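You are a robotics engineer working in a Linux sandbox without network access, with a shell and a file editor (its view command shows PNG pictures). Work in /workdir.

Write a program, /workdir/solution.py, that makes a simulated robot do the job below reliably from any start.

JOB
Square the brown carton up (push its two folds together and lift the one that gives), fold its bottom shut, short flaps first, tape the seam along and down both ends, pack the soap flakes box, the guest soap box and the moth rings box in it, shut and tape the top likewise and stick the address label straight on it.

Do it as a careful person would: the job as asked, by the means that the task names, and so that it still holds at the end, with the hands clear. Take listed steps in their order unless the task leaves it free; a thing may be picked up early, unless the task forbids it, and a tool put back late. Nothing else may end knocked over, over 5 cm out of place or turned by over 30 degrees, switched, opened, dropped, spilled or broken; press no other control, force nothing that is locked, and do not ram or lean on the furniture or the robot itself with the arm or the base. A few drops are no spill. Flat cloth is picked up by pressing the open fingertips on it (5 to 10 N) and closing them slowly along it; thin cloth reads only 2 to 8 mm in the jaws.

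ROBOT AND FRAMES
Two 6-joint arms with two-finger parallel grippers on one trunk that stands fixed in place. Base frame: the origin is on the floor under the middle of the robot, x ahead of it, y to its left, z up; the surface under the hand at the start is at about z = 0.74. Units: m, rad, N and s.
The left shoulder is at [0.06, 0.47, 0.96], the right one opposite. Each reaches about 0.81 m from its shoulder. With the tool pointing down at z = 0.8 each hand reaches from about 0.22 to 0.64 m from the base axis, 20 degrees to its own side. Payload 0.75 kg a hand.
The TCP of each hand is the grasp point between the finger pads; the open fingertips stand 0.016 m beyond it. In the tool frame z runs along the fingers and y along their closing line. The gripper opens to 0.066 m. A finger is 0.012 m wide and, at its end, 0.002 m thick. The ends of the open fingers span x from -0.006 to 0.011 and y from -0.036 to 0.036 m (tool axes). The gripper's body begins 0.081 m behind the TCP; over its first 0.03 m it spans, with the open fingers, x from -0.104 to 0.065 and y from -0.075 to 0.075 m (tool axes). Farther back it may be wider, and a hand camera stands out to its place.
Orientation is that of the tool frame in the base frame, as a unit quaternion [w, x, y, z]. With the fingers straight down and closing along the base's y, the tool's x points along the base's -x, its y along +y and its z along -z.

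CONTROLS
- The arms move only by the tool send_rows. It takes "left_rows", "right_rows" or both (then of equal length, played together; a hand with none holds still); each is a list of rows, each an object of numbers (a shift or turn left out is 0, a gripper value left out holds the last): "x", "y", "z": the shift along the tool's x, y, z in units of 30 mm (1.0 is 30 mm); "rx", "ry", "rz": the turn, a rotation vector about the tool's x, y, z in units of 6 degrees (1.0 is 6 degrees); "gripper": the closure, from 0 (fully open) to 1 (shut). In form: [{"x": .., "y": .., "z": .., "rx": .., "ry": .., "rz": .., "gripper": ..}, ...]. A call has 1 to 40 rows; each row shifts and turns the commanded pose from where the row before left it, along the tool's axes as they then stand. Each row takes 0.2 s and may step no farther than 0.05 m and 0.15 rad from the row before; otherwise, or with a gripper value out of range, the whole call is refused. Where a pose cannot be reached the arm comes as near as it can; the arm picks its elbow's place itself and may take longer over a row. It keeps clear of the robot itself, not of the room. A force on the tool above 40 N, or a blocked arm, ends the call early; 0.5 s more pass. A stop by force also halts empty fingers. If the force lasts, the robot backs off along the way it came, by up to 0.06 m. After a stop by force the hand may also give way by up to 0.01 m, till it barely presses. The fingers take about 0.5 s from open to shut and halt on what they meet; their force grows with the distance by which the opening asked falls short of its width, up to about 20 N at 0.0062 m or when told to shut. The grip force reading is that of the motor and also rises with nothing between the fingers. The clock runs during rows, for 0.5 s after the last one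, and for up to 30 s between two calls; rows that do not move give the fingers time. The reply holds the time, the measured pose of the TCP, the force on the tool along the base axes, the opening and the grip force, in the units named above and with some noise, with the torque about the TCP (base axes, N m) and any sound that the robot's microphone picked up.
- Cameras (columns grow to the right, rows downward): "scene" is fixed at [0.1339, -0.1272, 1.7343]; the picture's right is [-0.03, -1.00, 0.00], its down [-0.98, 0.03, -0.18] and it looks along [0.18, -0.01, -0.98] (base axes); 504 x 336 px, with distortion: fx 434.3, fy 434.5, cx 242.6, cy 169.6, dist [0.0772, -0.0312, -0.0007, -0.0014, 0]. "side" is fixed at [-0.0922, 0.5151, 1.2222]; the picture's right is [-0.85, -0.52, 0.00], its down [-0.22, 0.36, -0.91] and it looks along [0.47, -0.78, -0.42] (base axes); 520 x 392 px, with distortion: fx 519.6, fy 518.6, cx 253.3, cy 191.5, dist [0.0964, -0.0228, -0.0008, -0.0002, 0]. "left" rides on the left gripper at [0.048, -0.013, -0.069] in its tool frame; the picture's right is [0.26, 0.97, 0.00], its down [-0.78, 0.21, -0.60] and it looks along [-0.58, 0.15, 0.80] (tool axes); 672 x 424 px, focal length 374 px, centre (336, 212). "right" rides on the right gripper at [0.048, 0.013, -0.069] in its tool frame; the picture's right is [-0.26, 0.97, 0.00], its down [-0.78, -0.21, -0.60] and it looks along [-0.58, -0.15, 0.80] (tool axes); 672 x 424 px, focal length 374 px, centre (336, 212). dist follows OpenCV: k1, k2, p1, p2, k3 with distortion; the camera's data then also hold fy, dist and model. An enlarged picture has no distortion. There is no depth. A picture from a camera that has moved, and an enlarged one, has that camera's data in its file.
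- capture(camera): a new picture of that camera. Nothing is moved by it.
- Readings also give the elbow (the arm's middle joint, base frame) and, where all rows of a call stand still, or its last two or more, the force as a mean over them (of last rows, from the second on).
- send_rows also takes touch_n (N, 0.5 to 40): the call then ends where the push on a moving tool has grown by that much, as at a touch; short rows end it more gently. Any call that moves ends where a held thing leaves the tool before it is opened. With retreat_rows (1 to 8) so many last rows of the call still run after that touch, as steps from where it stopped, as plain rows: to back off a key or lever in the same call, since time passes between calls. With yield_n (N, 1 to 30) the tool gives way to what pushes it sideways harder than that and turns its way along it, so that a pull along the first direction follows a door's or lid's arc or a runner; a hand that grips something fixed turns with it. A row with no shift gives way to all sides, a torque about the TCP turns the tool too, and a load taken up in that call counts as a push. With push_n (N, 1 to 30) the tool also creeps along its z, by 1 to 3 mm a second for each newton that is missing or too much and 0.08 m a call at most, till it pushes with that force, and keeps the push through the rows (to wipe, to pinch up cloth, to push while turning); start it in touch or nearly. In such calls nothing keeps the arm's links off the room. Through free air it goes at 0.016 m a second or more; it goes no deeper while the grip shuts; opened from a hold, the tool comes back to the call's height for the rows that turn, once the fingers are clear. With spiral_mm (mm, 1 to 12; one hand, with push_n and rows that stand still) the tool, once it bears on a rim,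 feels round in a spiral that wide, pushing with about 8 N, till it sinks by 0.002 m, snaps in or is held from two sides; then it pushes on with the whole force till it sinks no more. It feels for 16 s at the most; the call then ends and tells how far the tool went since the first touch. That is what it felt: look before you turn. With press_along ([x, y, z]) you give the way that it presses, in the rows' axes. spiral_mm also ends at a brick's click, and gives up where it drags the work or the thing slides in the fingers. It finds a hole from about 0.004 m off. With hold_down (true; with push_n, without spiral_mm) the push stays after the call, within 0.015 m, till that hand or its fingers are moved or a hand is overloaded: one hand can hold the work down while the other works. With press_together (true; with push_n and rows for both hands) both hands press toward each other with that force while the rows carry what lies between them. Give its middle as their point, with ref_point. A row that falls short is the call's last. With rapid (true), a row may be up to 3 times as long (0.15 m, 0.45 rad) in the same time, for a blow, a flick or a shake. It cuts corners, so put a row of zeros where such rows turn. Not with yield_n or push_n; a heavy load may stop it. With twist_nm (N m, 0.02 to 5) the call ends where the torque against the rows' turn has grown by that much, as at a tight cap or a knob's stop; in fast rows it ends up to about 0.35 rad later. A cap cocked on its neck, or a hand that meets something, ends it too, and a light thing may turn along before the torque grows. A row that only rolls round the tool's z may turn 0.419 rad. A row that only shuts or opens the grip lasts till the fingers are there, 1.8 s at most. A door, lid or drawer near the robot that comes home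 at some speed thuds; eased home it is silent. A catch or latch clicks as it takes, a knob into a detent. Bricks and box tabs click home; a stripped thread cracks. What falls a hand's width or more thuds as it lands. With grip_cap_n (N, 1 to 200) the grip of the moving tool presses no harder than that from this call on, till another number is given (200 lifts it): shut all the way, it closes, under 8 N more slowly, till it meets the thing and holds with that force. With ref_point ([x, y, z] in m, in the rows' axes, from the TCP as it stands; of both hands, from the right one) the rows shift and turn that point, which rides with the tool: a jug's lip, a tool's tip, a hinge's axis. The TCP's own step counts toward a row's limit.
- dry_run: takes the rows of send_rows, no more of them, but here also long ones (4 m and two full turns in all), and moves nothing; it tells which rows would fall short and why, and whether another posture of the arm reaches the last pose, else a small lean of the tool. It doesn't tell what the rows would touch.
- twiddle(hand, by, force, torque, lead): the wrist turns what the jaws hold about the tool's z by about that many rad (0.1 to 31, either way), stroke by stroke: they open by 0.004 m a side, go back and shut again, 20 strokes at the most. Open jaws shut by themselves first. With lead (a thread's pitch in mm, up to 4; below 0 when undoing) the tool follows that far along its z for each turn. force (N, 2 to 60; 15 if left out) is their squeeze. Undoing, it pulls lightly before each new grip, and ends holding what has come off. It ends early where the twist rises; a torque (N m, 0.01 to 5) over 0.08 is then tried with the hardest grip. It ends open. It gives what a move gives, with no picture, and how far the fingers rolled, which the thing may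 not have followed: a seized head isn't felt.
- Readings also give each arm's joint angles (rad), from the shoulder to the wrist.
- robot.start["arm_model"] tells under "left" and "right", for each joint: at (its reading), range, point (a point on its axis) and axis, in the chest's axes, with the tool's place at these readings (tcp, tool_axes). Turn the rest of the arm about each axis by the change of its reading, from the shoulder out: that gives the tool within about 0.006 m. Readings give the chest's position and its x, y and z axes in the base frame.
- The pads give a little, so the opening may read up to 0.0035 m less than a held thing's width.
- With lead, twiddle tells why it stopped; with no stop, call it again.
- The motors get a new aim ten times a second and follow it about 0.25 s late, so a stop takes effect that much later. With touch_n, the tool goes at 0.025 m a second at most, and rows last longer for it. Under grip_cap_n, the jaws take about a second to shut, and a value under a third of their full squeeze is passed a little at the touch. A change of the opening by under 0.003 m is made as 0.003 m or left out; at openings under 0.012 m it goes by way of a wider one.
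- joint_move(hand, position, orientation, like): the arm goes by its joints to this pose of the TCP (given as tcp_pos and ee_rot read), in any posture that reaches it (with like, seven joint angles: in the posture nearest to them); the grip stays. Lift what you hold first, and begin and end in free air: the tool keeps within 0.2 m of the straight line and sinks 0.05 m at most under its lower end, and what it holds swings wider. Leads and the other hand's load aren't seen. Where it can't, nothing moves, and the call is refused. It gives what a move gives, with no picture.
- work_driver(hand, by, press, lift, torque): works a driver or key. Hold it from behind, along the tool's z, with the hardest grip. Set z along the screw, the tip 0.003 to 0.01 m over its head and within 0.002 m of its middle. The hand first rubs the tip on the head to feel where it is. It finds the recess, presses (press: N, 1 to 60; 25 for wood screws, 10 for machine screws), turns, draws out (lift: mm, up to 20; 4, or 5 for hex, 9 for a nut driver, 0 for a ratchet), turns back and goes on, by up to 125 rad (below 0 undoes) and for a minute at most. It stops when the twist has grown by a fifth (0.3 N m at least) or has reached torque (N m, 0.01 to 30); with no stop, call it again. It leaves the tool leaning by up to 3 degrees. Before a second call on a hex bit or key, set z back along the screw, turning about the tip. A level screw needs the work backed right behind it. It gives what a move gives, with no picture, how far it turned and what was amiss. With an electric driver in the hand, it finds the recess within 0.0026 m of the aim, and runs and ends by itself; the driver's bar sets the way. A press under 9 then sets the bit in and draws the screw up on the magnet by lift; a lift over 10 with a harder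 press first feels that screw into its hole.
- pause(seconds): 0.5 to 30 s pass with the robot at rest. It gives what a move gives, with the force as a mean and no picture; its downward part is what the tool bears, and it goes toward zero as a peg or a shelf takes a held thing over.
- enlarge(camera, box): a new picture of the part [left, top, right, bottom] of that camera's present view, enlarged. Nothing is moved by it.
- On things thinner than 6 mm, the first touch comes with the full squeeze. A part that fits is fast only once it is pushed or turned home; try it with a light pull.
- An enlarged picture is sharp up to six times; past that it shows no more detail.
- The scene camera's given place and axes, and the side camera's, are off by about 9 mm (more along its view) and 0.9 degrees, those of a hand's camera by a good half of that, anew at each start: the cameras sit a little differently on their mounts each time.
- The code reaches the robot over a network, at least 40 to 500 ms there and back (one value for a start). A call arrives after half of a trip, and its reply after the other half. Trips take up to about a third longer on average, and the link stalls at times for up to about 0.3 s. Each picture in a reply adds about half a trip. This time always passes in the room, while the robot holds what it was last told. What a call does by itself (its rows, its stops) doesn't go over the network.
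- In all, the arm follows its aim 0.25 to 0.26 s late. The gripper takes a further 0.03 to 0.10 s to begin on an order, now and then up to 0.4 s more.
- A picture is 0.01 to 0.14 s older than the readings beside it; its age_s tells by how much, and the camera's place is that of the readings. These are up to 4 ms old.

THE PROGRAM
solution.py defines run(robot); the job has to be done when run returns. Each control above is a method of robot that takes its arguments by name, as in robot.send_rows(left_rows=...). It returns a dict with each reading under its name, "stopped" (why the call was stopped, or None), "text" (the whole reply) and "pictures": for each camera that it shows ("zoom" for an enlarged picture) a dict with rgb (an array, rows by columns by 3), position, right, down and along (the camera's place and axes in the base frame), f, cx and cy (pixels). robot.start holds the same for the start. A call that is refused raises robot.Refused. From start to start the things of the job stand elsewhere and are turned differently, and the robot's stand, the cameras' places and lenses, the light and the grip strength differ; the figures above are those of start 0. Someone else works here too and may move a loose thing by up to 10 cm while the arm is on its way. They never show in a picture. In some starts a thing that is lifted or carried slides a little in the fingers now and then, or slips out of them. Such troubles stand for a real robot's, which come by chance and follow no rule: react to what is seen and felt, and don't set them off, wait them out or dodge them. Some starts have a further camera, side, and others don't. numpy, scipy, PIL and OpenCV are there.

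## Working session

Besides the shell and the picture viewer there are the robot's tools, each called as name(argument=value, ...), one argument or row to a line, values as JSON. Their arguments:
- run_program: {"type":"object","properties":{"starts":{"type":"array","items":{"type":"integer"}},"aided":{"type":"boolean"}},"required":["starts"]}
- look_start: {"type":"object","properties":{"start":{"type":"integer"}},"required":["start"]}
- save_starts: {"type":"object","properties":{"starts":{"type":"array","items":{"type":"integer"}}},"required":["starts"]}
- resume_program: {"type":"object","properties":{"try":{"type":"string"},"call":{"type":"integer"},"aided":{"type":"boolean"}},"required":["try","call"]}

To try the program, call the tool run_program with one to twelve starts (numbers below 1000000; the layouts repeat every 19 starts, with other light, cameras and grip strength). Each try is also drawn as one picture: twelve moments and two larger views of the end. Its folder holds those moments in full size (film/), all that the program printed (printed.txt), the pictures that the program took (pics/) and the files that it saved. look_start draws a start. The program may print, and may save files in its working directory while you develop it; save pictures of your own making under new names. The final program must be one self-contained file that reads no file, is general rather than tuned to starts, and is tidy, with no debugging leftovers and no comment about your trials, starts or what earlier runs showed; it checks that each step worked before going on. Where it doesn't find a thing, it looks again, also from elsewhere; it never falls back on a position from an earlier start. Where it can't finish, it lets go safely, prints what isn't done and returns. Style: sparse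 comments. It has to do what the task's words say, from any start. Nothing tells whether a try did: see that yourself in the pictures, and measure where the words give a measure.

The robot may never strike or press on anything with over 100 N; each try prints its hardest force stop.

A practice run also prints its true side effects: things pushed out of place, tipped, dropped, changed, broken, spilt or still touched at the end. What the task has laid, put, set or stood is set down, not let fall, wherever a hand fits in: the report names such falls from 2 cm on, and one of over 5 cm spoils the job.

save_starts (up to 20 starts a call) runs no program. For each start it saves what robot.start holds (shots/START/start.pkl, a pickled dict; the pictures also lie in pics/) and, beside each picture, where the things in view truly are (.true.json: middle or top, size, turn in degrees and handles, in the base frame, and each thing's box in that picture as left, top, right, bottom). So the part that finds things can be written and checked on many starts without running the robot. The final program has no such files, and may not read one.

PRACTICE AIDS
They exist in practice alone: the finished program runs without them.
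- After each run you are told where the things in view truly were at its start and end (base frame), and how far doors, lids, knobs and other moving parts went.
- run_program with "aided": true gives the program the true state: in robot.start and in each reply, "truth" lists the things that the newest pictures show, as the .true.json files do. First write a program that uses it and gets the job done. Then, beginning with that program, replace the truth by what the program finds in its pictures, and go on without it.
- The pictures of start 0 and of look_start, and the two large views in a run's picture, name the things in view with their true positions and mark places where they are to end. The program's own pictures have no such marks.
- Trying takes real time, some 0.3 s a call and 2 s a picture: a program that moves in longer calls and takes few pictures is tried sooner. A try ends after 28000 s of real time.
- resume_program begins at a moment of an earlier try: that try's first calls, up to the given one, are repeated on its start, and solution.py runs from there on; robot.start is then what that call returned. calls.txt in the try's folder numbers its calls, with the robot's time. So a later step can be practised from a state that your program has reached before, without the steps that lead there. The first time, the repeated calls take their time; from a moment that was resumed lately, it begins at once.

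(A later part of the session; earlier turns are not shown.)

```bash
cd /workdir && wc -l p/*.py && cat p/d_cameras.py
```

```text
   182 p/a_geometry.py
   107 p/b_kinematics.py
   276 p/c_arms.py
   233 p/d_cameras.py
   212 p/e_things.py
   178 p/f_fitting.py
   436 p/g_strokes.py
   170 p/h_planning.py
    95 p/i_survey.py
   192 p/k_job.py
   497 p/l_steps.py
    10 p/m_run.py
    96 p/x_dev.py
  2684 total
# ---------------------------------------------------------------- cameras and their calibration

MOUNT = {hand: (vec(0.0478, SIDE[hand] * 0.0126, -0.0695),
                frame(vec(-0.5768, -SIDE[hand] * 0.1528, 0.8025), vec(-0.7757, -SIDE[hand] * 0.2055, -0.5967)))
         for hand in HANDS}


def looking(hand, eye, target, across):
    """The tool pose that aims a hand's camera; across is roughly the picture's downward."""
    shift, axes = MOUNT[hand]
    R = frame(target - eye, across) @ axes.T
    return eye - R @ shift, R


def camera_pose(name, given, fix):
    """Given are a hand's read joints or a fixed camera's stated pose; fix holds the calibrated errors."""
    if name in HANDS:
        p, R = forward(name, given + fix[6:])
        return p + R @ (MOUNT[name][0] + fix[:3]), R @ turned(fix[3:6]) @ MOUNT[name][1]
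    return given[0] + fix[:3], turned(fix[3:6]) @ given[1]


def tints(rgb):
    """Log ratios red : green and green : blue, and log brightness."""
    return np.log(rgb.astype(np.float32) + 4) @ np.float32([[1, 0, 1 / 3], [-1, 1, 1 / 3], [0, -1, 1 / 3]])


def table_tint(views):
    values = np.concatenate([tints(view.rgb[::6, ::6]).reshape(-1, 3) for view in views])
    return np.median(values[(np.abs(values[:, :2]).max(1) < 0.25) & (values[:, 2] > np.percentile(values[:, 2], 55))], 0)


class View:
    """An undistorted picture with its camera's pose and the robot's shape at that moment."""

    def __init__(self, name, picture, given, fix, robot_shape, white):
        self.name, self.given, self.robot_shape, self.white, self.maps = name, given, robot_shape, white, {}
        self.rgb, self.f, self.centre = picture['rgb'], picture['f'], vec(picture['cx'], picture['cy']) - 0.5
        self.size = vec(*self.rgb.shape[1::-1])
        self.eye, self.axes = camera_pose(name, given, fix)

    def project(self, points):
        local = (points - self.eye) @ self.axes
        return self.centre + self.f * local[..., :2] / np.maximum(local[..., 2:], 1e-6)

    def rays(self, pixels):
        return unit(np.insert((pixels - self.centre) / self.f, 2, 1, axis=-1) @ self.axes.T)

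    def at_height(self, pixels, z):
        rays = self.rays(pixels)
        return self.eye + rays * (z - self.eye[2]) / rays[..., 2:]

    def inside(self, pixels, border=2):
        return ((pixels > border) & (pixels < self.size - 1 - border)).all(-1)

    def tints(self):
        return cv2.GaussianBlur(tints(self.rgb), (0, 0), 0.8) - self.white

    def covered(self):
        mask = np.zeros(self.rgb.shape[:2], np.uint8)
        for points in corners(grown(self.robot_shape, 0.003)):
            depth = (points - self.eye) @ self.axes[:, 2]
            if depth.min() > 0.005:
                cv2.fillConvexPoly(mask, cv2.convexHull(self.project(points).astype(np.int32)), 1)
        return mask > 0

    def share(self, colour):
        """How much each pixel looks like a colour, from -1 to 1; 0 where the robot is in the way."""
        if colour not in self.maps:
            hue, (weakest, strongest), (darkest, lightest) = np.float32(colour[:2]), colour[2], colour[3]
            tint, light = self.tints[..., :2], self.tints[..., 2]
            strength = np.clip(tint @ hue / (hue @ hue), weakest, strongest)[..., None]
            off = norm(tint - strength * hue) / (0.045 + 0.12 * norm(hue) * strength[..., 0])
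            off += np.abs(light - np.clip(light, darkest, lightest)) / 0.08
            self.maps[colour] = np.where(self.covered, 0, 2 * np.exp(-0.5 * off ** 2) - 1).astype(np.float32)
        return self.maps[colour]

    def read(self, image, points):
        """A map's values at a 2-D array of points; 0 outside the picture."""
        return cv2.remap(image, self.project(points).astype(np.float32), None, cv2.INTER_LINEAR)


def features(view):
    grey = cv2.cvtColor(view.rgb, cv2.COLOR_RGB2GRAY)
    found, codes = cv2.SIFT_create(1200, contrastThreshold=0.02).detectAndCompute(grey, None)
    if len(found) < 12:
        return np.zeros((0, 2)), np.zeros((0, 128), np.float32)
    return np.array([point.pt for point in found]) - 0.25, np.sqrt(codes / (codes.sum(1, keepdims=True) + 1e-6))


def matches(one, two, found_one, found_two):
    """Index pairs of features that two views share, on or above the table."""
    base = two.eye - one.eye
    if min(len(found_one[0]), len(found_two[0])) < 12 or norm(base) < 0.02:
        return []
    alike = found_one[1] @ found_two[1].T
    a, b = np.arange(len(alike)), alike.argmax(1)
    mutual, best = alike.argmax(0)[b] == a, alike[a, b]
    alike[a, b] = 0
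    keep = mutual & (1 - best < 0.64 * (1 - alike.max(1)))
    a, b = a[keep], b[keep]
    u, v = one.rays(found_one[0][a]), two.rays(found_two[0][b])
    uv = (u * v).sum(1)
    s, t = (u @ base - uv * (v @ base)) / (1 - uv ** 2 + 1e-9), (uv * (u @ base) - v @ base) / (1 - uv ** 2 + 1e-9)
    P, Q = one.eye + s[:, None] * u, two.eye + t[:, None] * v
    keep = (np.minimum(s, t) > 0.12) & (norm(P - Q) < 0.1 * np.minimum(s, t) + 0.02) & (abs(P[:, 2] - 0.85) < 0.22)
    a, b = a[keep], b[keep]
    if len(a) < 12:
        return []
    _, good = cv2.findEssentialMat((found_one[0][a] - one.centre) / one.f, (found_two[0][b] - two.centre) / two.f,
                                   np.eye(3), cv2.RANSAC, 0.999, 1 / 374)
    return [] if good is None or good.sum() < 12 else zip(a[good[:, 0] > 0], b[good[:, 0] > 0])


def feature_tracks(views):
    """Rows of (view, point, column, row), and a first guess of each point."""
    found, parent = [features(view) for view in views], {}

    def root(key):
        while parent.setdefault(key, key) != key:
            key = parent[key]
        return key

    for i, j in itertools.combinations(range(len(views)), 2):
        for a, b in matches(views[i], views[j], found[i], found[j]):
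            parent[root((i, a))] = root((j, b))
    groups, seen, points = {}, [], []
    for key in list(parent):
        groups.setdefault(root(key), []).append(key)
    for group in groups.values():
        if len(group) >= 3 and len({i for i, _ in group}) == len(group):
            rays = np.array([views[i].rays(found[i][0][k]) for i, k in group])
            across = np.eye(3) - rays[:, :, None] * rays[:, None]
            point = np.linalg.solve(across.sum(0) + 1e-9 * np.eye(3),
                                    np.einsum('nij,nj->i', across, [views[i].eye for i, _ in group]))
            if 0.65 < point[2] < 1.1:
                seen += [(i, len(points), *found[i][0][k]) for i, k in group]
                points.append(point)
    return np.array(seen).reshape(-1, 4), np.array(points)


def calibrate(views):
    """Bundle adjustment of the joint offsets and camera errors. Returns them, the points, and the inliers per camera."""
    seen, points = feature_tracks(views)
    if len(points) < 50:
        raise Trouble('too little texture in view to calibrate the arms')
    view_of, point_of = seen[:, 0].astype(int), seen[:, 1].astype(int)
    spread = {name: [0.004] * 3 + [0.008] * 3 + [0.05] * 6 if name in HANDS else [0.012] * 3 + [0.02] * 3
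              for name in sorted({view.name for view in views})}
    edges = np.cumsum([0] + [len(s) for s in spread.values()])
    span = {name: slice(a, b) for name, a, b in zip(spread, edges, edges[1:])}
    prior, fix = np.concatenate(list(spread.values())) ** -2., np.zeros(edges[-1])
    target = np.array([(row[2:] - views[i].centre) / views[i].f for i, row in zip(view_of, seen)])
    scale = np.array([min(view.f, 700) for view in views])[view_of]
    overhead = np.isin(point_of, point_of[[views[i].name == 'scene' for i in view_of]]) & (points[point_of, 2] < TABLE + 0.1)
    for step in range(40):
        eyes, axes, change = [], [], np.zeros((len(views), 6, len(fix)))
        for i, view in enumerate(views):
            own = fix[span[view.name]]
            eye, R = camera_pose(view.name, view.given, own)
            eyes.append(eye)
            axes.append(R)
            for k, nudge in enumerate(1e-4 * np.eye(len(own)), span[view.name].start):
                eye2, R2 = camera_pose(view.name, view.given, own + nudge)
                change[i, :, k] = np.r_[eye2 - eye, turn_of(R2 @ R.T)] / 1e-4
        R, ray = np.array(axes)[view_of], points[point_of] - np.array(eyes)[view_of]
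        local = np.einsum('ni,nij->nj', ray, R)
        flat = local[:, :2] / local[:, 2:]
        error = norm(flat - target) * scale
        weight = scale * (1 + 2 * overhead) * (1 + (error / max(0.9, 30 * 0.8 ** step)) ** 2) ** (-0.5 if step < 22 else -1)
        by_point = (R[:, :, :2] - R[:, :, 2:] * flat[:, None]).transpose(0, 2, 1) * (weight / local[:, 2])[:, None, None]
        by_fix = np.concatenate([-by_point, cross(by_point, ray[:, None])], 2) @ change[view_of]
        both = np.concatenate([by_point, by_fix, ((target - flat) * weight[:, None])[..., None]], 2)
        sums = np.zeros((len(points), 3, both.shape[2]))
        np.add.at(sums, point_of, by_point.transpose(0, 2, 1) @ both)
        reduced = np.linalg.solve(sums[..., :3] + 100 * np.eye(3), sums[..., 3:])
        stacked = both[..., 3:].reshape(-1, len(fix) + 1)
        system = (stacked.T @ stacked - np.einsum('nik,nil->kl', sums[..., 3:], reduced))[:-1] / 16
        update = np.linalg.solve(system[:, :-1] + np.diag(prior), system[:, -1] - prior * fix)
        fix = fix + update
        points = points + reduced[..., -1] - reduced[..., :-1] @ update
    good = error < 1.5
    support = {name: sum(views[i].name == name for i in view_of[good]) for name in span}
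    firm = np.bincount(point_of[good], minlength=len(points)) >= 3
    return {name: fix[part] for name, part in span.items()}, points[firm], support


class Eyes:
    """Takes pictures and hands them out as calibrated views."""

    def __init__(self, arms):
        self.arms = arms
        pictures = arms.robot.start['pictures']
        self.fixed = {name: {key: value for key, value in picture.items() if key != 'rgb'} | {'shape': picture['rgb'].shape}
                      for name, picture in pictures.items() if name in ('scene', 'side')}
        self.fix = {name: np.zeros(12 if name in HANDS else 6) for name in (*HANDS, *self.fixed)}
        self.white = dict.fromkeys(self.fix)

    def stated(self, name):
        data = self.fixed[name]
        return np.array(data['position']), frame(np.array(data['along']), np.array(data['down']))

    def take(self, name, box=None):
        arms = self.arms
        if box is None:
            picture = arms.robot.capture(camera=name)['pictures'][name]
        else:
            picture = arms.robot.enlarge(camera=name, box=[int(round(side)) for side in box])['pictures']['zoom']
        given = arms.read_joints(name) if name in HANDS else self.stated(name)
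        return View(name, picture, given, self.fix[name], joined(arms.shape(hand) for hand in HANDS), self.white[name])

    def quarters(self, name):
        height, width = self.fixed[name]['shape'][:2]
        return [self.take(name, vec(u, v, u + 0.54, v + 0.54) * [width, height, width, height])
                for u in (0, 0.46) for v in (0, 0.46)]

    def around(self, name, points):
        """A fixed camera's picture, enlarged on some points; None if they are out of its sight."""
        data = self.fixed[name]
        eye, axes = camera_pose(name, self.stated(name), self.fix[name])
        local = (np.reshape(points, (-1, 3)) - eye) @ axes
        size = vec(*data['shape'][1::-1])
        pixels = data['f'] * local[:, :2] / local[:, 2:] + [data['cx'], data['cy']]
        low, high = np.maximum(pixels.min(0), 0), np.minimum(pixels.max(0), size)
        if local[:, 2].min() < 0.05 or (high - low).min() < 8:
            return None
        extent = size * np.clip(1.06 * ((high - low) / size).max(), 1 / 6, 0.98)
        corner = np.clip((low + high - extent) / 2, 0, size - extent)
        return self.take(name, [*corner, *(corner + extent)])
```

```bash
cd /workdir && cat p/k_job.py && cat p/i_survey.py
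```

```text
# ---------------------------------------------------------------- looking and moving on purpose

class Worker:
    """Keeps track of the things and carries out strokes."""

    def __init__(self, robot):
        self.arms = Arms(robot)
        self.room, self.eyes = Room(self.arms), Eyes(self.arms)
        self.things, self.held = {}, None

    def rest(self, *hands):
        """Takes hands high up beside their shoulders, out of the way."""
        self.update()
        for hand in hands:
            places = [vec(waist, -0.2, 1.35, 0, 1.9, waist) for waist in (-0.25, 0, 0.25)]
            self.room.travel(hand, max(places, key=lambda q: min(self.room.slack(hand, q[None], self.arms.tool_shape(hand)), 0.01)))

    def scan(self, hand, count):
        """Pictures of the table from well-spread postures."""
        random, goals, views = self.room.random, [], []
        while len(goals) < count:
            eye = random.uniform((0.15, -0.05, 1.0), (0.42, 0.4, 1.2)) * [1, -SIDE[hand], 1]
            target = vec(random.uniform(0.38, 0.6), 0.4 * eye[1] + random.uniform(-0.25, 0.1), 0.78)
            for q in postures(hand, [looking(hand, eye, target, rot(Z, random.uniform(0, 360)) @ X)])[:1]:
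                if abs(q[0, 3]) < 2 and q[0, 4] > 0.3 and q[0, 1] > -0.35 and self.room.slack(hand, q, hand_shape(hand, OPEN)) > 0.02:
                    goals.append(q[0])
        while goals:
            self.room.travel(hand, goals.pop(np.argmin(norm((goals - self.arms.aim[hand]) * LEVER))))
            self.arms.pause()
            views.append(self.eyes.take(hand))
        self.rest(hand)
        return views

    def calibrate(self):
        """Finds the errors of the joints and cameras; gives the calibrated views and the points seen in them."""
        arms, room, eyes = self.arms, self.room, self.eyes
        room.put('unseen', joined([block((0.17, -1, 0.7), (1, 1, 0.84)), block((0.5, -0.6, 0.7), (1, 0.3, 1.02))]), 0.03)
        if 'side' in eyes.fixed:
            place = eyes.stated('side')[0]
            room.put('side camera', joined([solid(place, (0.05, 0.05, 0.04)), solid(place - 0.3 * Z, (0.025, 0.025, 0.3))]))
        self.rest(*HANDS)
        views = [view for name in eyes.fixed for view in eyes.quarters(name)]
        for count in (11, 6, 6):
            views += self.scan('right', count) + self.scan('left', count)
            fix, points, support = calibrate(views)
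            if min(support['left'], support['right'], 8 * support['scene']) >= 500:
                break
        arms.pause()
        views += [eyes.take(hand) for hand in HANDS]
        eyes.fix = fix
        eyes.white = {name: table_tint([view for view in views if view.name == name]) for name in fix}
        for hand in HANDS:
            arms.aim[hand] = arms.aim[hand] + fix[hand][6:] - arms.offset[hand]
            arms.offset[hand] = fix[hand][6:]
        for view in views:
            view.eye, view.axes = camera_pose(view.name, view.given, fix[view.name])
            view.white = eyes.white[view.name]
        return [view for view in views if view.name != 'side'], points

    def update(self):
        for name, thing in self.things.items():
            self.room.put(name, thing.bulk(), 0.015 if name in BOXES else 0.025)
        if self.held:
            self.room.put(self.held.name, NOTHING)

    def cover(self, thing):
        return joined(other.solids() for name, other in self.things.items()
                      if name != thing.name and not (self.held and name == self.held.name))

    def views_of(self, thing, border):
        """New pictures from all cameras that have a thing in sight."""
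        self.arms.pause()
        points = corners(grown(thing.solids(), border)).reshape(-1, 3)
        views = [self.eyes.around('scene', points)]
        for hand in HANDS:
            eye, axes = camera_pose(hand, self.arms.read_joints(hand), self.eyes.fix[hand])
            local = (points - eye) @ axes
            if ((np.abs(local[:, :2]) < local[:, 2:] * [0.85, 0.53]).all(1) & (local[:, 2] < 0.55)).mean() > 0.2:
                views.append(self.eyes.take(hand))
        return [view for view in views if view]

    def look(self, thing):
        """Fits a thing to new pictures, if need be to wider ones. Gives the pictures."""
        for border in (0.018, 0.13):
            views = self.views_of(thing, border)
            fit = locate(thing, views, self.cover(thing))
            if fit.share > 0.45:
                thing.become(fit.thing)
                self.update()
                return views
        raise Trouble(f'the {thing.name} is not to be seen')

    def check(self, thing):
        before = thing.but()
        views = self.look(thing)
        if thing.distance(before) > 0.025:
            raise Trouble(f'the {thing.name} has moved')
        return views

    def free_hands(self):
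        return [hand for hand in HANDS if not len(self.arms.load[hand])]

    def watch(self, thing):
        self.update()
        for hand in self.free_hands():
            stroke = Stroke(watch, hand, thing)
            if rate(self.room, stroke) > 0:
                self.ready(stroke)

    def still_near(self, thing):
        """Looks for a thing about its last place, from afar and then from close by."""
        for close in (False, True):
            if close:
                self.watch(thing)
            fit = locate(thing, self.views_of(thing, 0.1), self.cover(thing))
            if fit.share > 0.7:
                thing.become(fit.thing)
                return True

    def seek(self, thing, variants):
        """Looks for a thing all over the table, from more and more places."""
        views, cover = [], self.cover(thing)
        for spots in ((), (0.42, -0.5), (0.1, -0.2)):
            for y in spots:
                self.watch(thing.but(x=0.38, y=y))
                self.arms.pause()
                views += map(self.eyes.take, self.free_hands())
            self.rest(*HANDS)
            self.arms.pause()
            views += self.eyes.quarters('scene')
            guess, share, _ = find(variants, views, 45, cover)
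            if share > 0.35:
                self.watch(guess)
                fit = best_fit([guess, *guess.variants()], self.views_of(guess, 0.03), cover)
                if fit.share > 0.55:
                    return thing.become(fit.thing)
        raise Trouble(f'the {thing.name} is lost')

    def back_off(self):
        """Lets go of all but the tape gun, and draws the hands back along their fingers and upward."""
        arms = self.arms
        arms.relax()
        if self.held and not self.grips('right', GUN_HANDLE):
            self.held, arms.load['right'] = None, NOTHING
        self.update()
        for hand in reversed(HANDS):
            if arms.unsure[hand]:
                arms.swing(hand, arms.joints(hand))
            if hand in self.free_hands() and arms.opening(hand) > arms.width[hand] + 0.002:
                arms.grip(hand, min(arms.opening(hand) + 0.012, OPEN), grip_cap_n=200)
            pose, ways = arms.goal(hand), itertools.product((0.035, 0.018, 0), (0.06, 0.03))
            for back, up in ways if self.room.slack(hand, arms.aim[hand][None], arms.tool_shape(hand)) < 0.02 else ():
                track = [moved(pose, -back * pose[1][:, 2] + rise * Z) for rise in (0.003, up)]
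                q = nearest_posture(hand, track, arms.aim[hand])
                if q is not None and joint_room(q - arms.offset[hand]) > -0.02:
                    self.move({hand: track}, 0.008)
                    break

    def grips(self, hand, width):
        return abs(self.arms.opening(hand) + 0.001 - width) < 0.007

    def ready(self, *strokes, busy=()):
        """Brings hands to the starts of their strokes, and an idle hand out of their way."""
        arms, room = self.arms, self.room
        self.update()
        for stroke in strokes:
            if rate(room, stroke) < -0.009:
                raise Trouble(f'no room for the {stroke.hand} hand to work')
        waiting = [hand for hand in HANDS if hand not in busy]
        for stroke in strokes:
            hand, other = stroke.hand, OTHER[stroke.hand]
            waiting.remove(hand)
            path = stroke.path if len(strokes) == 1 else stroke.path[:1]
            if other in waiting and gaps(arm_shape(hand, thinned(path), stroke.tool()), arms.shape(other)).min() < 0.045:
                self.rest(other)
            if not len(arms.load[hand]) and arms.width[hand] != stroke.make.width:
                arms.grip(hand, stroke.make.width, grip_cap_n=200)
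            room.travel(hand, stroke.path[0])

    def perform(self, *strokes, **steps):
        """Carries out the named phases, each in steps of the given length."""
        for phase, step in steps.items():
            self.do(phase, *strokes, step=step)

    def do(self, phase, *strokes, step=0.02, turn=0.12):
        self.move({stroke.hand: stroke[phase] for stroke in strokes}, step, turn)

    def move(self, tracks, step=0.02, turn=0.12):
        if not self.arms.move(tracks, step, turn):
            raise Trouble('a hand was stopped')


# ---------------------------------------------------------------- finding things

TABLE_TOP = (0.001, 0.001, (0, 1), (-0.6, 0.3))
CELL = 0.005


def table_grid(z):
    return np.stack(np.meshgrid(np.arange(0.1, 0.8, CELL), np.arange(-0.9, 0.9, CELL), [z], indexing='ij'), -1)[:, :, 0]


def nearest_views(thing, views, count):
    """The views that show most of a thing, the steep and close ones first."""
    points = corners(thing.solids()).reshape(-1, 3)

    def worth(view):
        pixels, line = view.project(points), view.eye - points.mean(0)
        seen = (~view.covered[tuple(pixels[view.inside(pixels)].astype(int).T[::-1])]).sum() / len(points)
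        return seen ** 2 * unit(line)[2] ** 2 * min(view.f / norm(line), 900)
    return sorted(views, key=worth)[-count:]


def find(variants, views, turn, cover=NOTHING):
    """Looks anywhere on the table for a thing, in any of some variants. Gives the best fit."""
    points = corners(variants[0].solids()).reshape(-1, 3)
    grid, window = table_grid(points[:, 2].max() - 0.005), int(np.ptp(points[:, :2], axis=0).min() / CELL)
    likely = grid[..., 0] > 0.18
    for colour in set(variants[0].colours):
        shares = np.array([view.read(view.share(colour), grid) for view in views])
        likely = likely * cv2.blur(np.maximum(shares, 0).sum(0) / (np.abs(shares).sum(0) + 0.5), (window, window))
    best = Fit(variants[0], 0.0, 0.0)
    for _ in range(4):
        spot = grid[np.unravel_index(likely.argmax(), likely.shape)]
        likely[norm(grid - spot) < 0.08] = 0
        for thing in variants:
            x, y, _ = spot + thing.at() - thing.middle()
            guess = thing.but(x=x, y=y)
            guess = search(guess, nearest_views(guess, views, 4), 0.06, turn, cover)[0]
            best = max(best, refine(guess, nearest_views(guess, views, 6), guess.doubts, cover), key=lambda fit: fit.share)
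        if best.share > 0.55:
            break
    return best


def table_edges(views, solids):
    """How near to the robot and how far to its left the table is seen to reach."""
    grid = table_grid(TABLE)
    shares = np.array([view.read(cv2.blur(view.share(TABLE_TOP), (7, 7)), grid) for view in views])
    local = np.einsum('xyki,kji->xykj', grid[:, :, None] - solids[:, 0], solids[:, 1:4])
    free = (np.abs(local) > solids[:, 4] + 0.03).any(3).all(2)
    on, seen = (shares.max(0) > 0.5) & free, (np.abs(shares).max(0) > 0.5) & free
    x, y = grid[:, 0, 0], grid[0, :, 1]
    across, ahead = (y > -0.45) & (y < 0.35), (x > 0.27) & (x < 0.6)
    off_rows = on[:, across].sum(1) < 0.45 * seen[:, across].sum(1)
    off_columns = on[ahead].sum(0) <= 0.45 * seen[ahead].sum(0)
    return x[off_rows & (x < 0.33)].max(initial=0.17) + CELL, y[off_columns & (y > 0.3)].min(initial=0.7)


def leaflet_solids(points):
    """The leaning leaflet from the points that lie on one slope, as wide as they allow; None if there are too few."""
    points, lean, best = points[(points[:, 0] > 0.42) & (points[:, 2] > TABLE + 0.02)], 30, (25, None, None)
    for yaw in sweep(-35, 35, 0.5):
        axes = rot(Z, yaw) @ rot(Y, lean)
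        depth = (points - TABLE * Z) @ axes[:, 0]
        close = np.abs(depth[:, None] - depth) < 0.004
        if close.sum(1).max(initial=0) > best[0]:
            best = close.sum(1).max(), axes, points[close[close.sum(1).argmax()]]
    if best[1] is None:
        return None
    local = (best[2] - TABLE * Z) @ best[1]
    depth, (low, high) = np.median(local[:, 0]), np.percentile(local[:, 1], [1, 99])
    foot = depth * sin(lean) / cos(lean)
    return placed(block((depth, min(high - 0.42, low), foot), (depth + 0.12, max(low + 0.42, high), foot + 0.31)), TABLE * Z, best[1])


def survey(views, points):
    """All the things of the job by name, the leaflet's solids and the table's edges."""
    wanted = [([Carton(yaw=-90)], 45), ([Feeder(yaw=-90)], 45), ([Gun(yaw=yaw) for yaw in (0, -35, 35)], 25)]
    wanted += [([Box(name=name, size=size, colours=[colour])], 90) for name, (size, colour) in BOXES.items()]
    things = {}
    for variants, turn in wanted:
        thing, share, _ = find(variants, views, turn)
        things[thing.name] = thing
        if share < 0.4:
            raise Trouble(f'the {thing.name} was not found')
    close = [view for view in views if view.name in HANDS]
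    level = np.median([refine(thing, nearest_views(thing, close, 10), dict(PLACE, z=0.006)).thing.z
                       for thing in things.values() if not isinstance(thing, (Carton, Gun))])
    for thing in things.values():
        thing.become(refine(thing.but(z=level), nearest_views(thing, views, 8), PLACE).thing)
    leaflet = leaflet_solids(points)
    if leaflet is None:
        raise Trouble('the leaflet was not found')
    return things, leaflet, table_edges(views, joined(thing.bulk() for thing in things.values()))
```

```bash
cd /workdir && ls runs/094_start72 && cat runs/094_start72/printed.txt | tail -5; tail -5 runs/094_start72/calls.txt; ls runs/094_start72/pics | wc -l; cat p/x_dev.py; cat p/m_run.py; free -m
```

```text
calls.txt
film
film.png
log.txt
pics
printed.txt
solution.py
state0.pkl
163 349.3 s capture
164 356.2 s send_rows
165 375.1 s pause
166 375.3 s capture
167 375.8 s capture
120
def run(robot):
    import pickle, io, base64, time, traceback, zlib
    G = globals(); out = open('log.txt', 'w'); shots = []; looks = []; trace = []
    class Rec:
        def __init__(s, r): s.r = r; s.n = 0; s.Refused = r.Refused; s.start = r.start; s.truth = {}; s.tag = ''; s.clock = 0
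        def __getattr__(s, k):
            def f(**kw):
                try: r = getattr(s.r, k)(**kw)
                except s.Refused as e: say('REFUSED', k, e); raise
                s.n += 1; s.clock = r.get('clock', s.clock)
                for t in r.get('truth') or []: s.truth[t['name']] = dict(t, call=s.n)
                if 'left_width' in r:
                    heard = [l for l in r['text'].split('\n') if l.startswith('heard')]
                    trace.append((s.n, s.tag, k, {a: b for a, b in r.items() if a not in ('truth', 'text', 'pictures')}, heard))
                    if k != 'pause' or heard or r.get('stopped'):
                        F = lambda h: np.round(r[h + '_wrist_force']).astype(int).tolist()
                        say('  ', s.tag, k[:5], *(f"{h[0].upper()}{F(h)} w{r[h + '_width'] * 1000:.1f}" for h in HANDS if h + '_rows' in kw or kw.get('hand') == h), *heard)
                if r.get('stopped') or 'out of reach' in r['text']: say('STOP', k, r['stopped'], [l for l in r['text'].split('\n') if 'reach' in l])
                return r
            return f
    rec = Rec(robot)
    import builtins
    def say(*a): builtins.print(rec.n, *a, file=out, flush=True)
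    class P(pickle.Pickler):
        def persistent_id(s, o):
            if o is rec: return '*'
            if callable(o) and G.get(getattr(o, '__name__', None)) is o and getattr(o, '__module__', None) == __name__: return o.__name__
    class U(pickle.Unpickler):
        def persistent_load(s, k): return rec if k == '*' else G[k]
    def dumps(o): b = io.BytesIO(); P(b).dump(o); return b.getvalue()
    import builtins; G['print'] = lambda *a: (say('NOTE', rec.tag, *a), builtins.print(rec.n, rec.tag, *a))
    locate0, best0 = locate, best_fit
    take0, refine0, search0, look0, do0, ready0, views0 = Eyes.take, refine, search, Worker.look, Worker.do, Worker.ready, Worker.views_of
    def take(s, name, box=None):
        v = take0(s, name, box); v.shot = len(shots); shots.append((rec.n, name, v.given, v.robot_shape)); return v
    def keep(f, views, cover): rec.fit = f.thing.but(), f.share, [v.shot for v in views], None, cover; return f
    def locate1(thing, views, cover): return keep(locate0(thing, views, cover), views, cover)
    def best1(guesses, views, cover=NOTHING): return keep(best0(guesses, views, cover), views, cover)
    def show(t): return f'{t.x * 1000:.0f},{t.y * 1000:.0f},{t.yaw:.1f}' + (f' w{t.wall:.0f} n{t.near:.0f} r{t.right:.0f} f{t.far:.0f} l{t.left:.0f}' if isinstance(t, Carton) else '')
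    def truth(t):
        T = {k: v for k, v in rec.truth.items() if v['call'] > rec.n - 5}; o = T.get({'carton': 'brown carton', 'tape gun': 'red tape gun'}.get(t.name, t.name))
        s = f"{o['centre']} {o['yaw']} t{o['tilt']}" if o else '-'
        if t.name == 'carton':
            end = 'top' if t.legs else 'bottom'; now = lambda k: '%.0f' % T['brown carton ' + k]['now'] if 'brown carton ' + k in T else '?'
            s += ' w' + now('left wall') + '/' + now('right wall') + ' ' + ' '.join(k[0].upper() + now(f'{k} {end} flap') for k in ('front', 'right', 'back', 'left'))
        return s
    def look(s, thing, *a, **k):
        before = thing.but(); rec.fit = None; first = len(shots)
        try: return look0(s, thing, *a, **k)
        finally:
            if rec.fit: looks.append((rec.n, rec.tag, before, thing.but(), rec.fit, dict(rec.truth), list(range(first, len(shots)))))
            say(f'LOOK#{len(looks) - 1}', thing.name, show(before), '->', show(rec.fit[0]) if rec.fit else '', f'share {rec.fit[1]:.2f}' if rec.fit else '', ''.join(shots[i][1][0] for i in range(first, len(shots))), '| T', truth(thing))
    def do(s, phase, *strokes, **k): rec.tag = strokes[0].make.__name__ + '.' + phase; return do0(s, phase, *strokes, **k)
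    def ready(s, *strokes, **k):
        rec.tag = 'to ' + strokes[0].make.__name__
        try: return ready0(s, *strokes, **k)
        finally: say('READY', *(f'{t.make.__name__} {t.hand} {t.variant} {1000 * (t.slack or 0):.0f}' for t in strokes))
    measure0 = Job.measure_gun; rec.best = 0
    def refine1(*a): f = refine0(*a); rec.best = max(rec.best, f.share); return f
    G['refine'] = refine1
    def measure(s):
        before = s.held.but(); first = len(shots); rec.best = 0
        try: return measure0(s)
        finally:
            h = s.held; g = rec.truth.get('red tape gun'); p, R = s.arms.pose('right'); t = ''
            if g and g.get('handles'):
                a, d = R.T @ (np.array(g['handles'][0]) - p), R.T @ (np.array(g['centre']) - g['handles'][0]); t = (a * 1000).round(), round(math.degrees(math.atan2(-d[0], d[2])), 1)
            if h and len(shots) > first:
                say(f'GUN#{len(looks)} {h.x * 1000:.1f},{h.y * 1000:.1f},{h.z * 1000:.1f} swing {h.swing:.1f} share {rec.best:.2f} | T', t)
                looks.append((rec.n, rec.tag, before, h.but(), None, dict(rec.truth), list(range(first, len(shots)))))
    Eyes.take, Worker.look, Worker.do, Worker.ready, Job.measure_gun, G['locate'], G['best_fit'] = take, look, do, ready, measure, locate1, best1
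    recover0, seek0 = Job.recover, Worker.seek
    def recover(s):
        rec.tag = 'recover'; recover0(s); say('RECOVERED', *(f'{t.name[:4]} {show(t)} T {truth(t)};' for t in s.things.values()))
    def seek(s, t, v):
        try: seek0(s, t, v)
        finally: say('SEEK', t.name, show(t), getattr(t, 'size', ''), '| T', truth(t))
    Job.recover, Worker.seek = recover, seek
    if RESUME and robot.start.get('clock') != 0:
        r = robot.pause(seconds=0.5); far = lambda j: sum(np.abs(np.subtract(j[0].arms.last[h + '_joint angles'], r[h + '_joint angles'])).sum() for h in HANDS)
        job, first, rec.n = min((U(io.BytesIO(zlib.decompress(base64.b64decode(b)))).load() for b in RESUME), key=far); rec.n += 1
    else:
        job, first = Job(rec), 0
    t0 = time.time(); status = 'finished'
    try:
        for i, (what, step, *args) in list(enumerate(job.steps()))[first:LAST]:
            open(f'state{i}.pkl', 'wb').write(dumps((job, i, rec.n))); say(f'STEP {i} {what} clock {rec.clock:.0f} real {time.time() - t0:.0f}')
            job.attempt(step, *args)
        open(f'state{i + 1}.pkl', 'wb').write(dumps((job, i + 1, rec.n)))
    except Exception as e:
        status = f'{i} {what}: {e!r}'; say('FAILED', rec.tag, traceback.format_exc()[-700:])
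        try: job.arms.pause(); [job.eyes.take(n) for n in (*job.eyes.fixed, *HANDS)]
        except Exception: pass
    finally:
        open('data.pkl', 'wb').write(dumps(dict(shots=shots, looks=looks, trace=trace, fix=job.eyes.fix, white=job.eyes.white, truth=rec.truth)))
    builtins.print(status, f'| call {rec.n} real {time.time() - t0:.0f}')
def run(robot):
    job = Job(robot)
    steps = job.steps()
    for done, (what, step, *arguments) in enumerate(steps):
        try:
            job.attempt(step, *arguments)
        except Exception as error:
            print(f'Could not {what}: {error}.\nNot done: ' + '; '.join(name for name, *_ in steps[done:]))
            return job.give_up()
    print('The carton is packed, taped and labelled.')
               total        used        free      shared  buff/cache   available
Mem:            3984         398        3490          13         343        3586
Swap:              0           0           0
```

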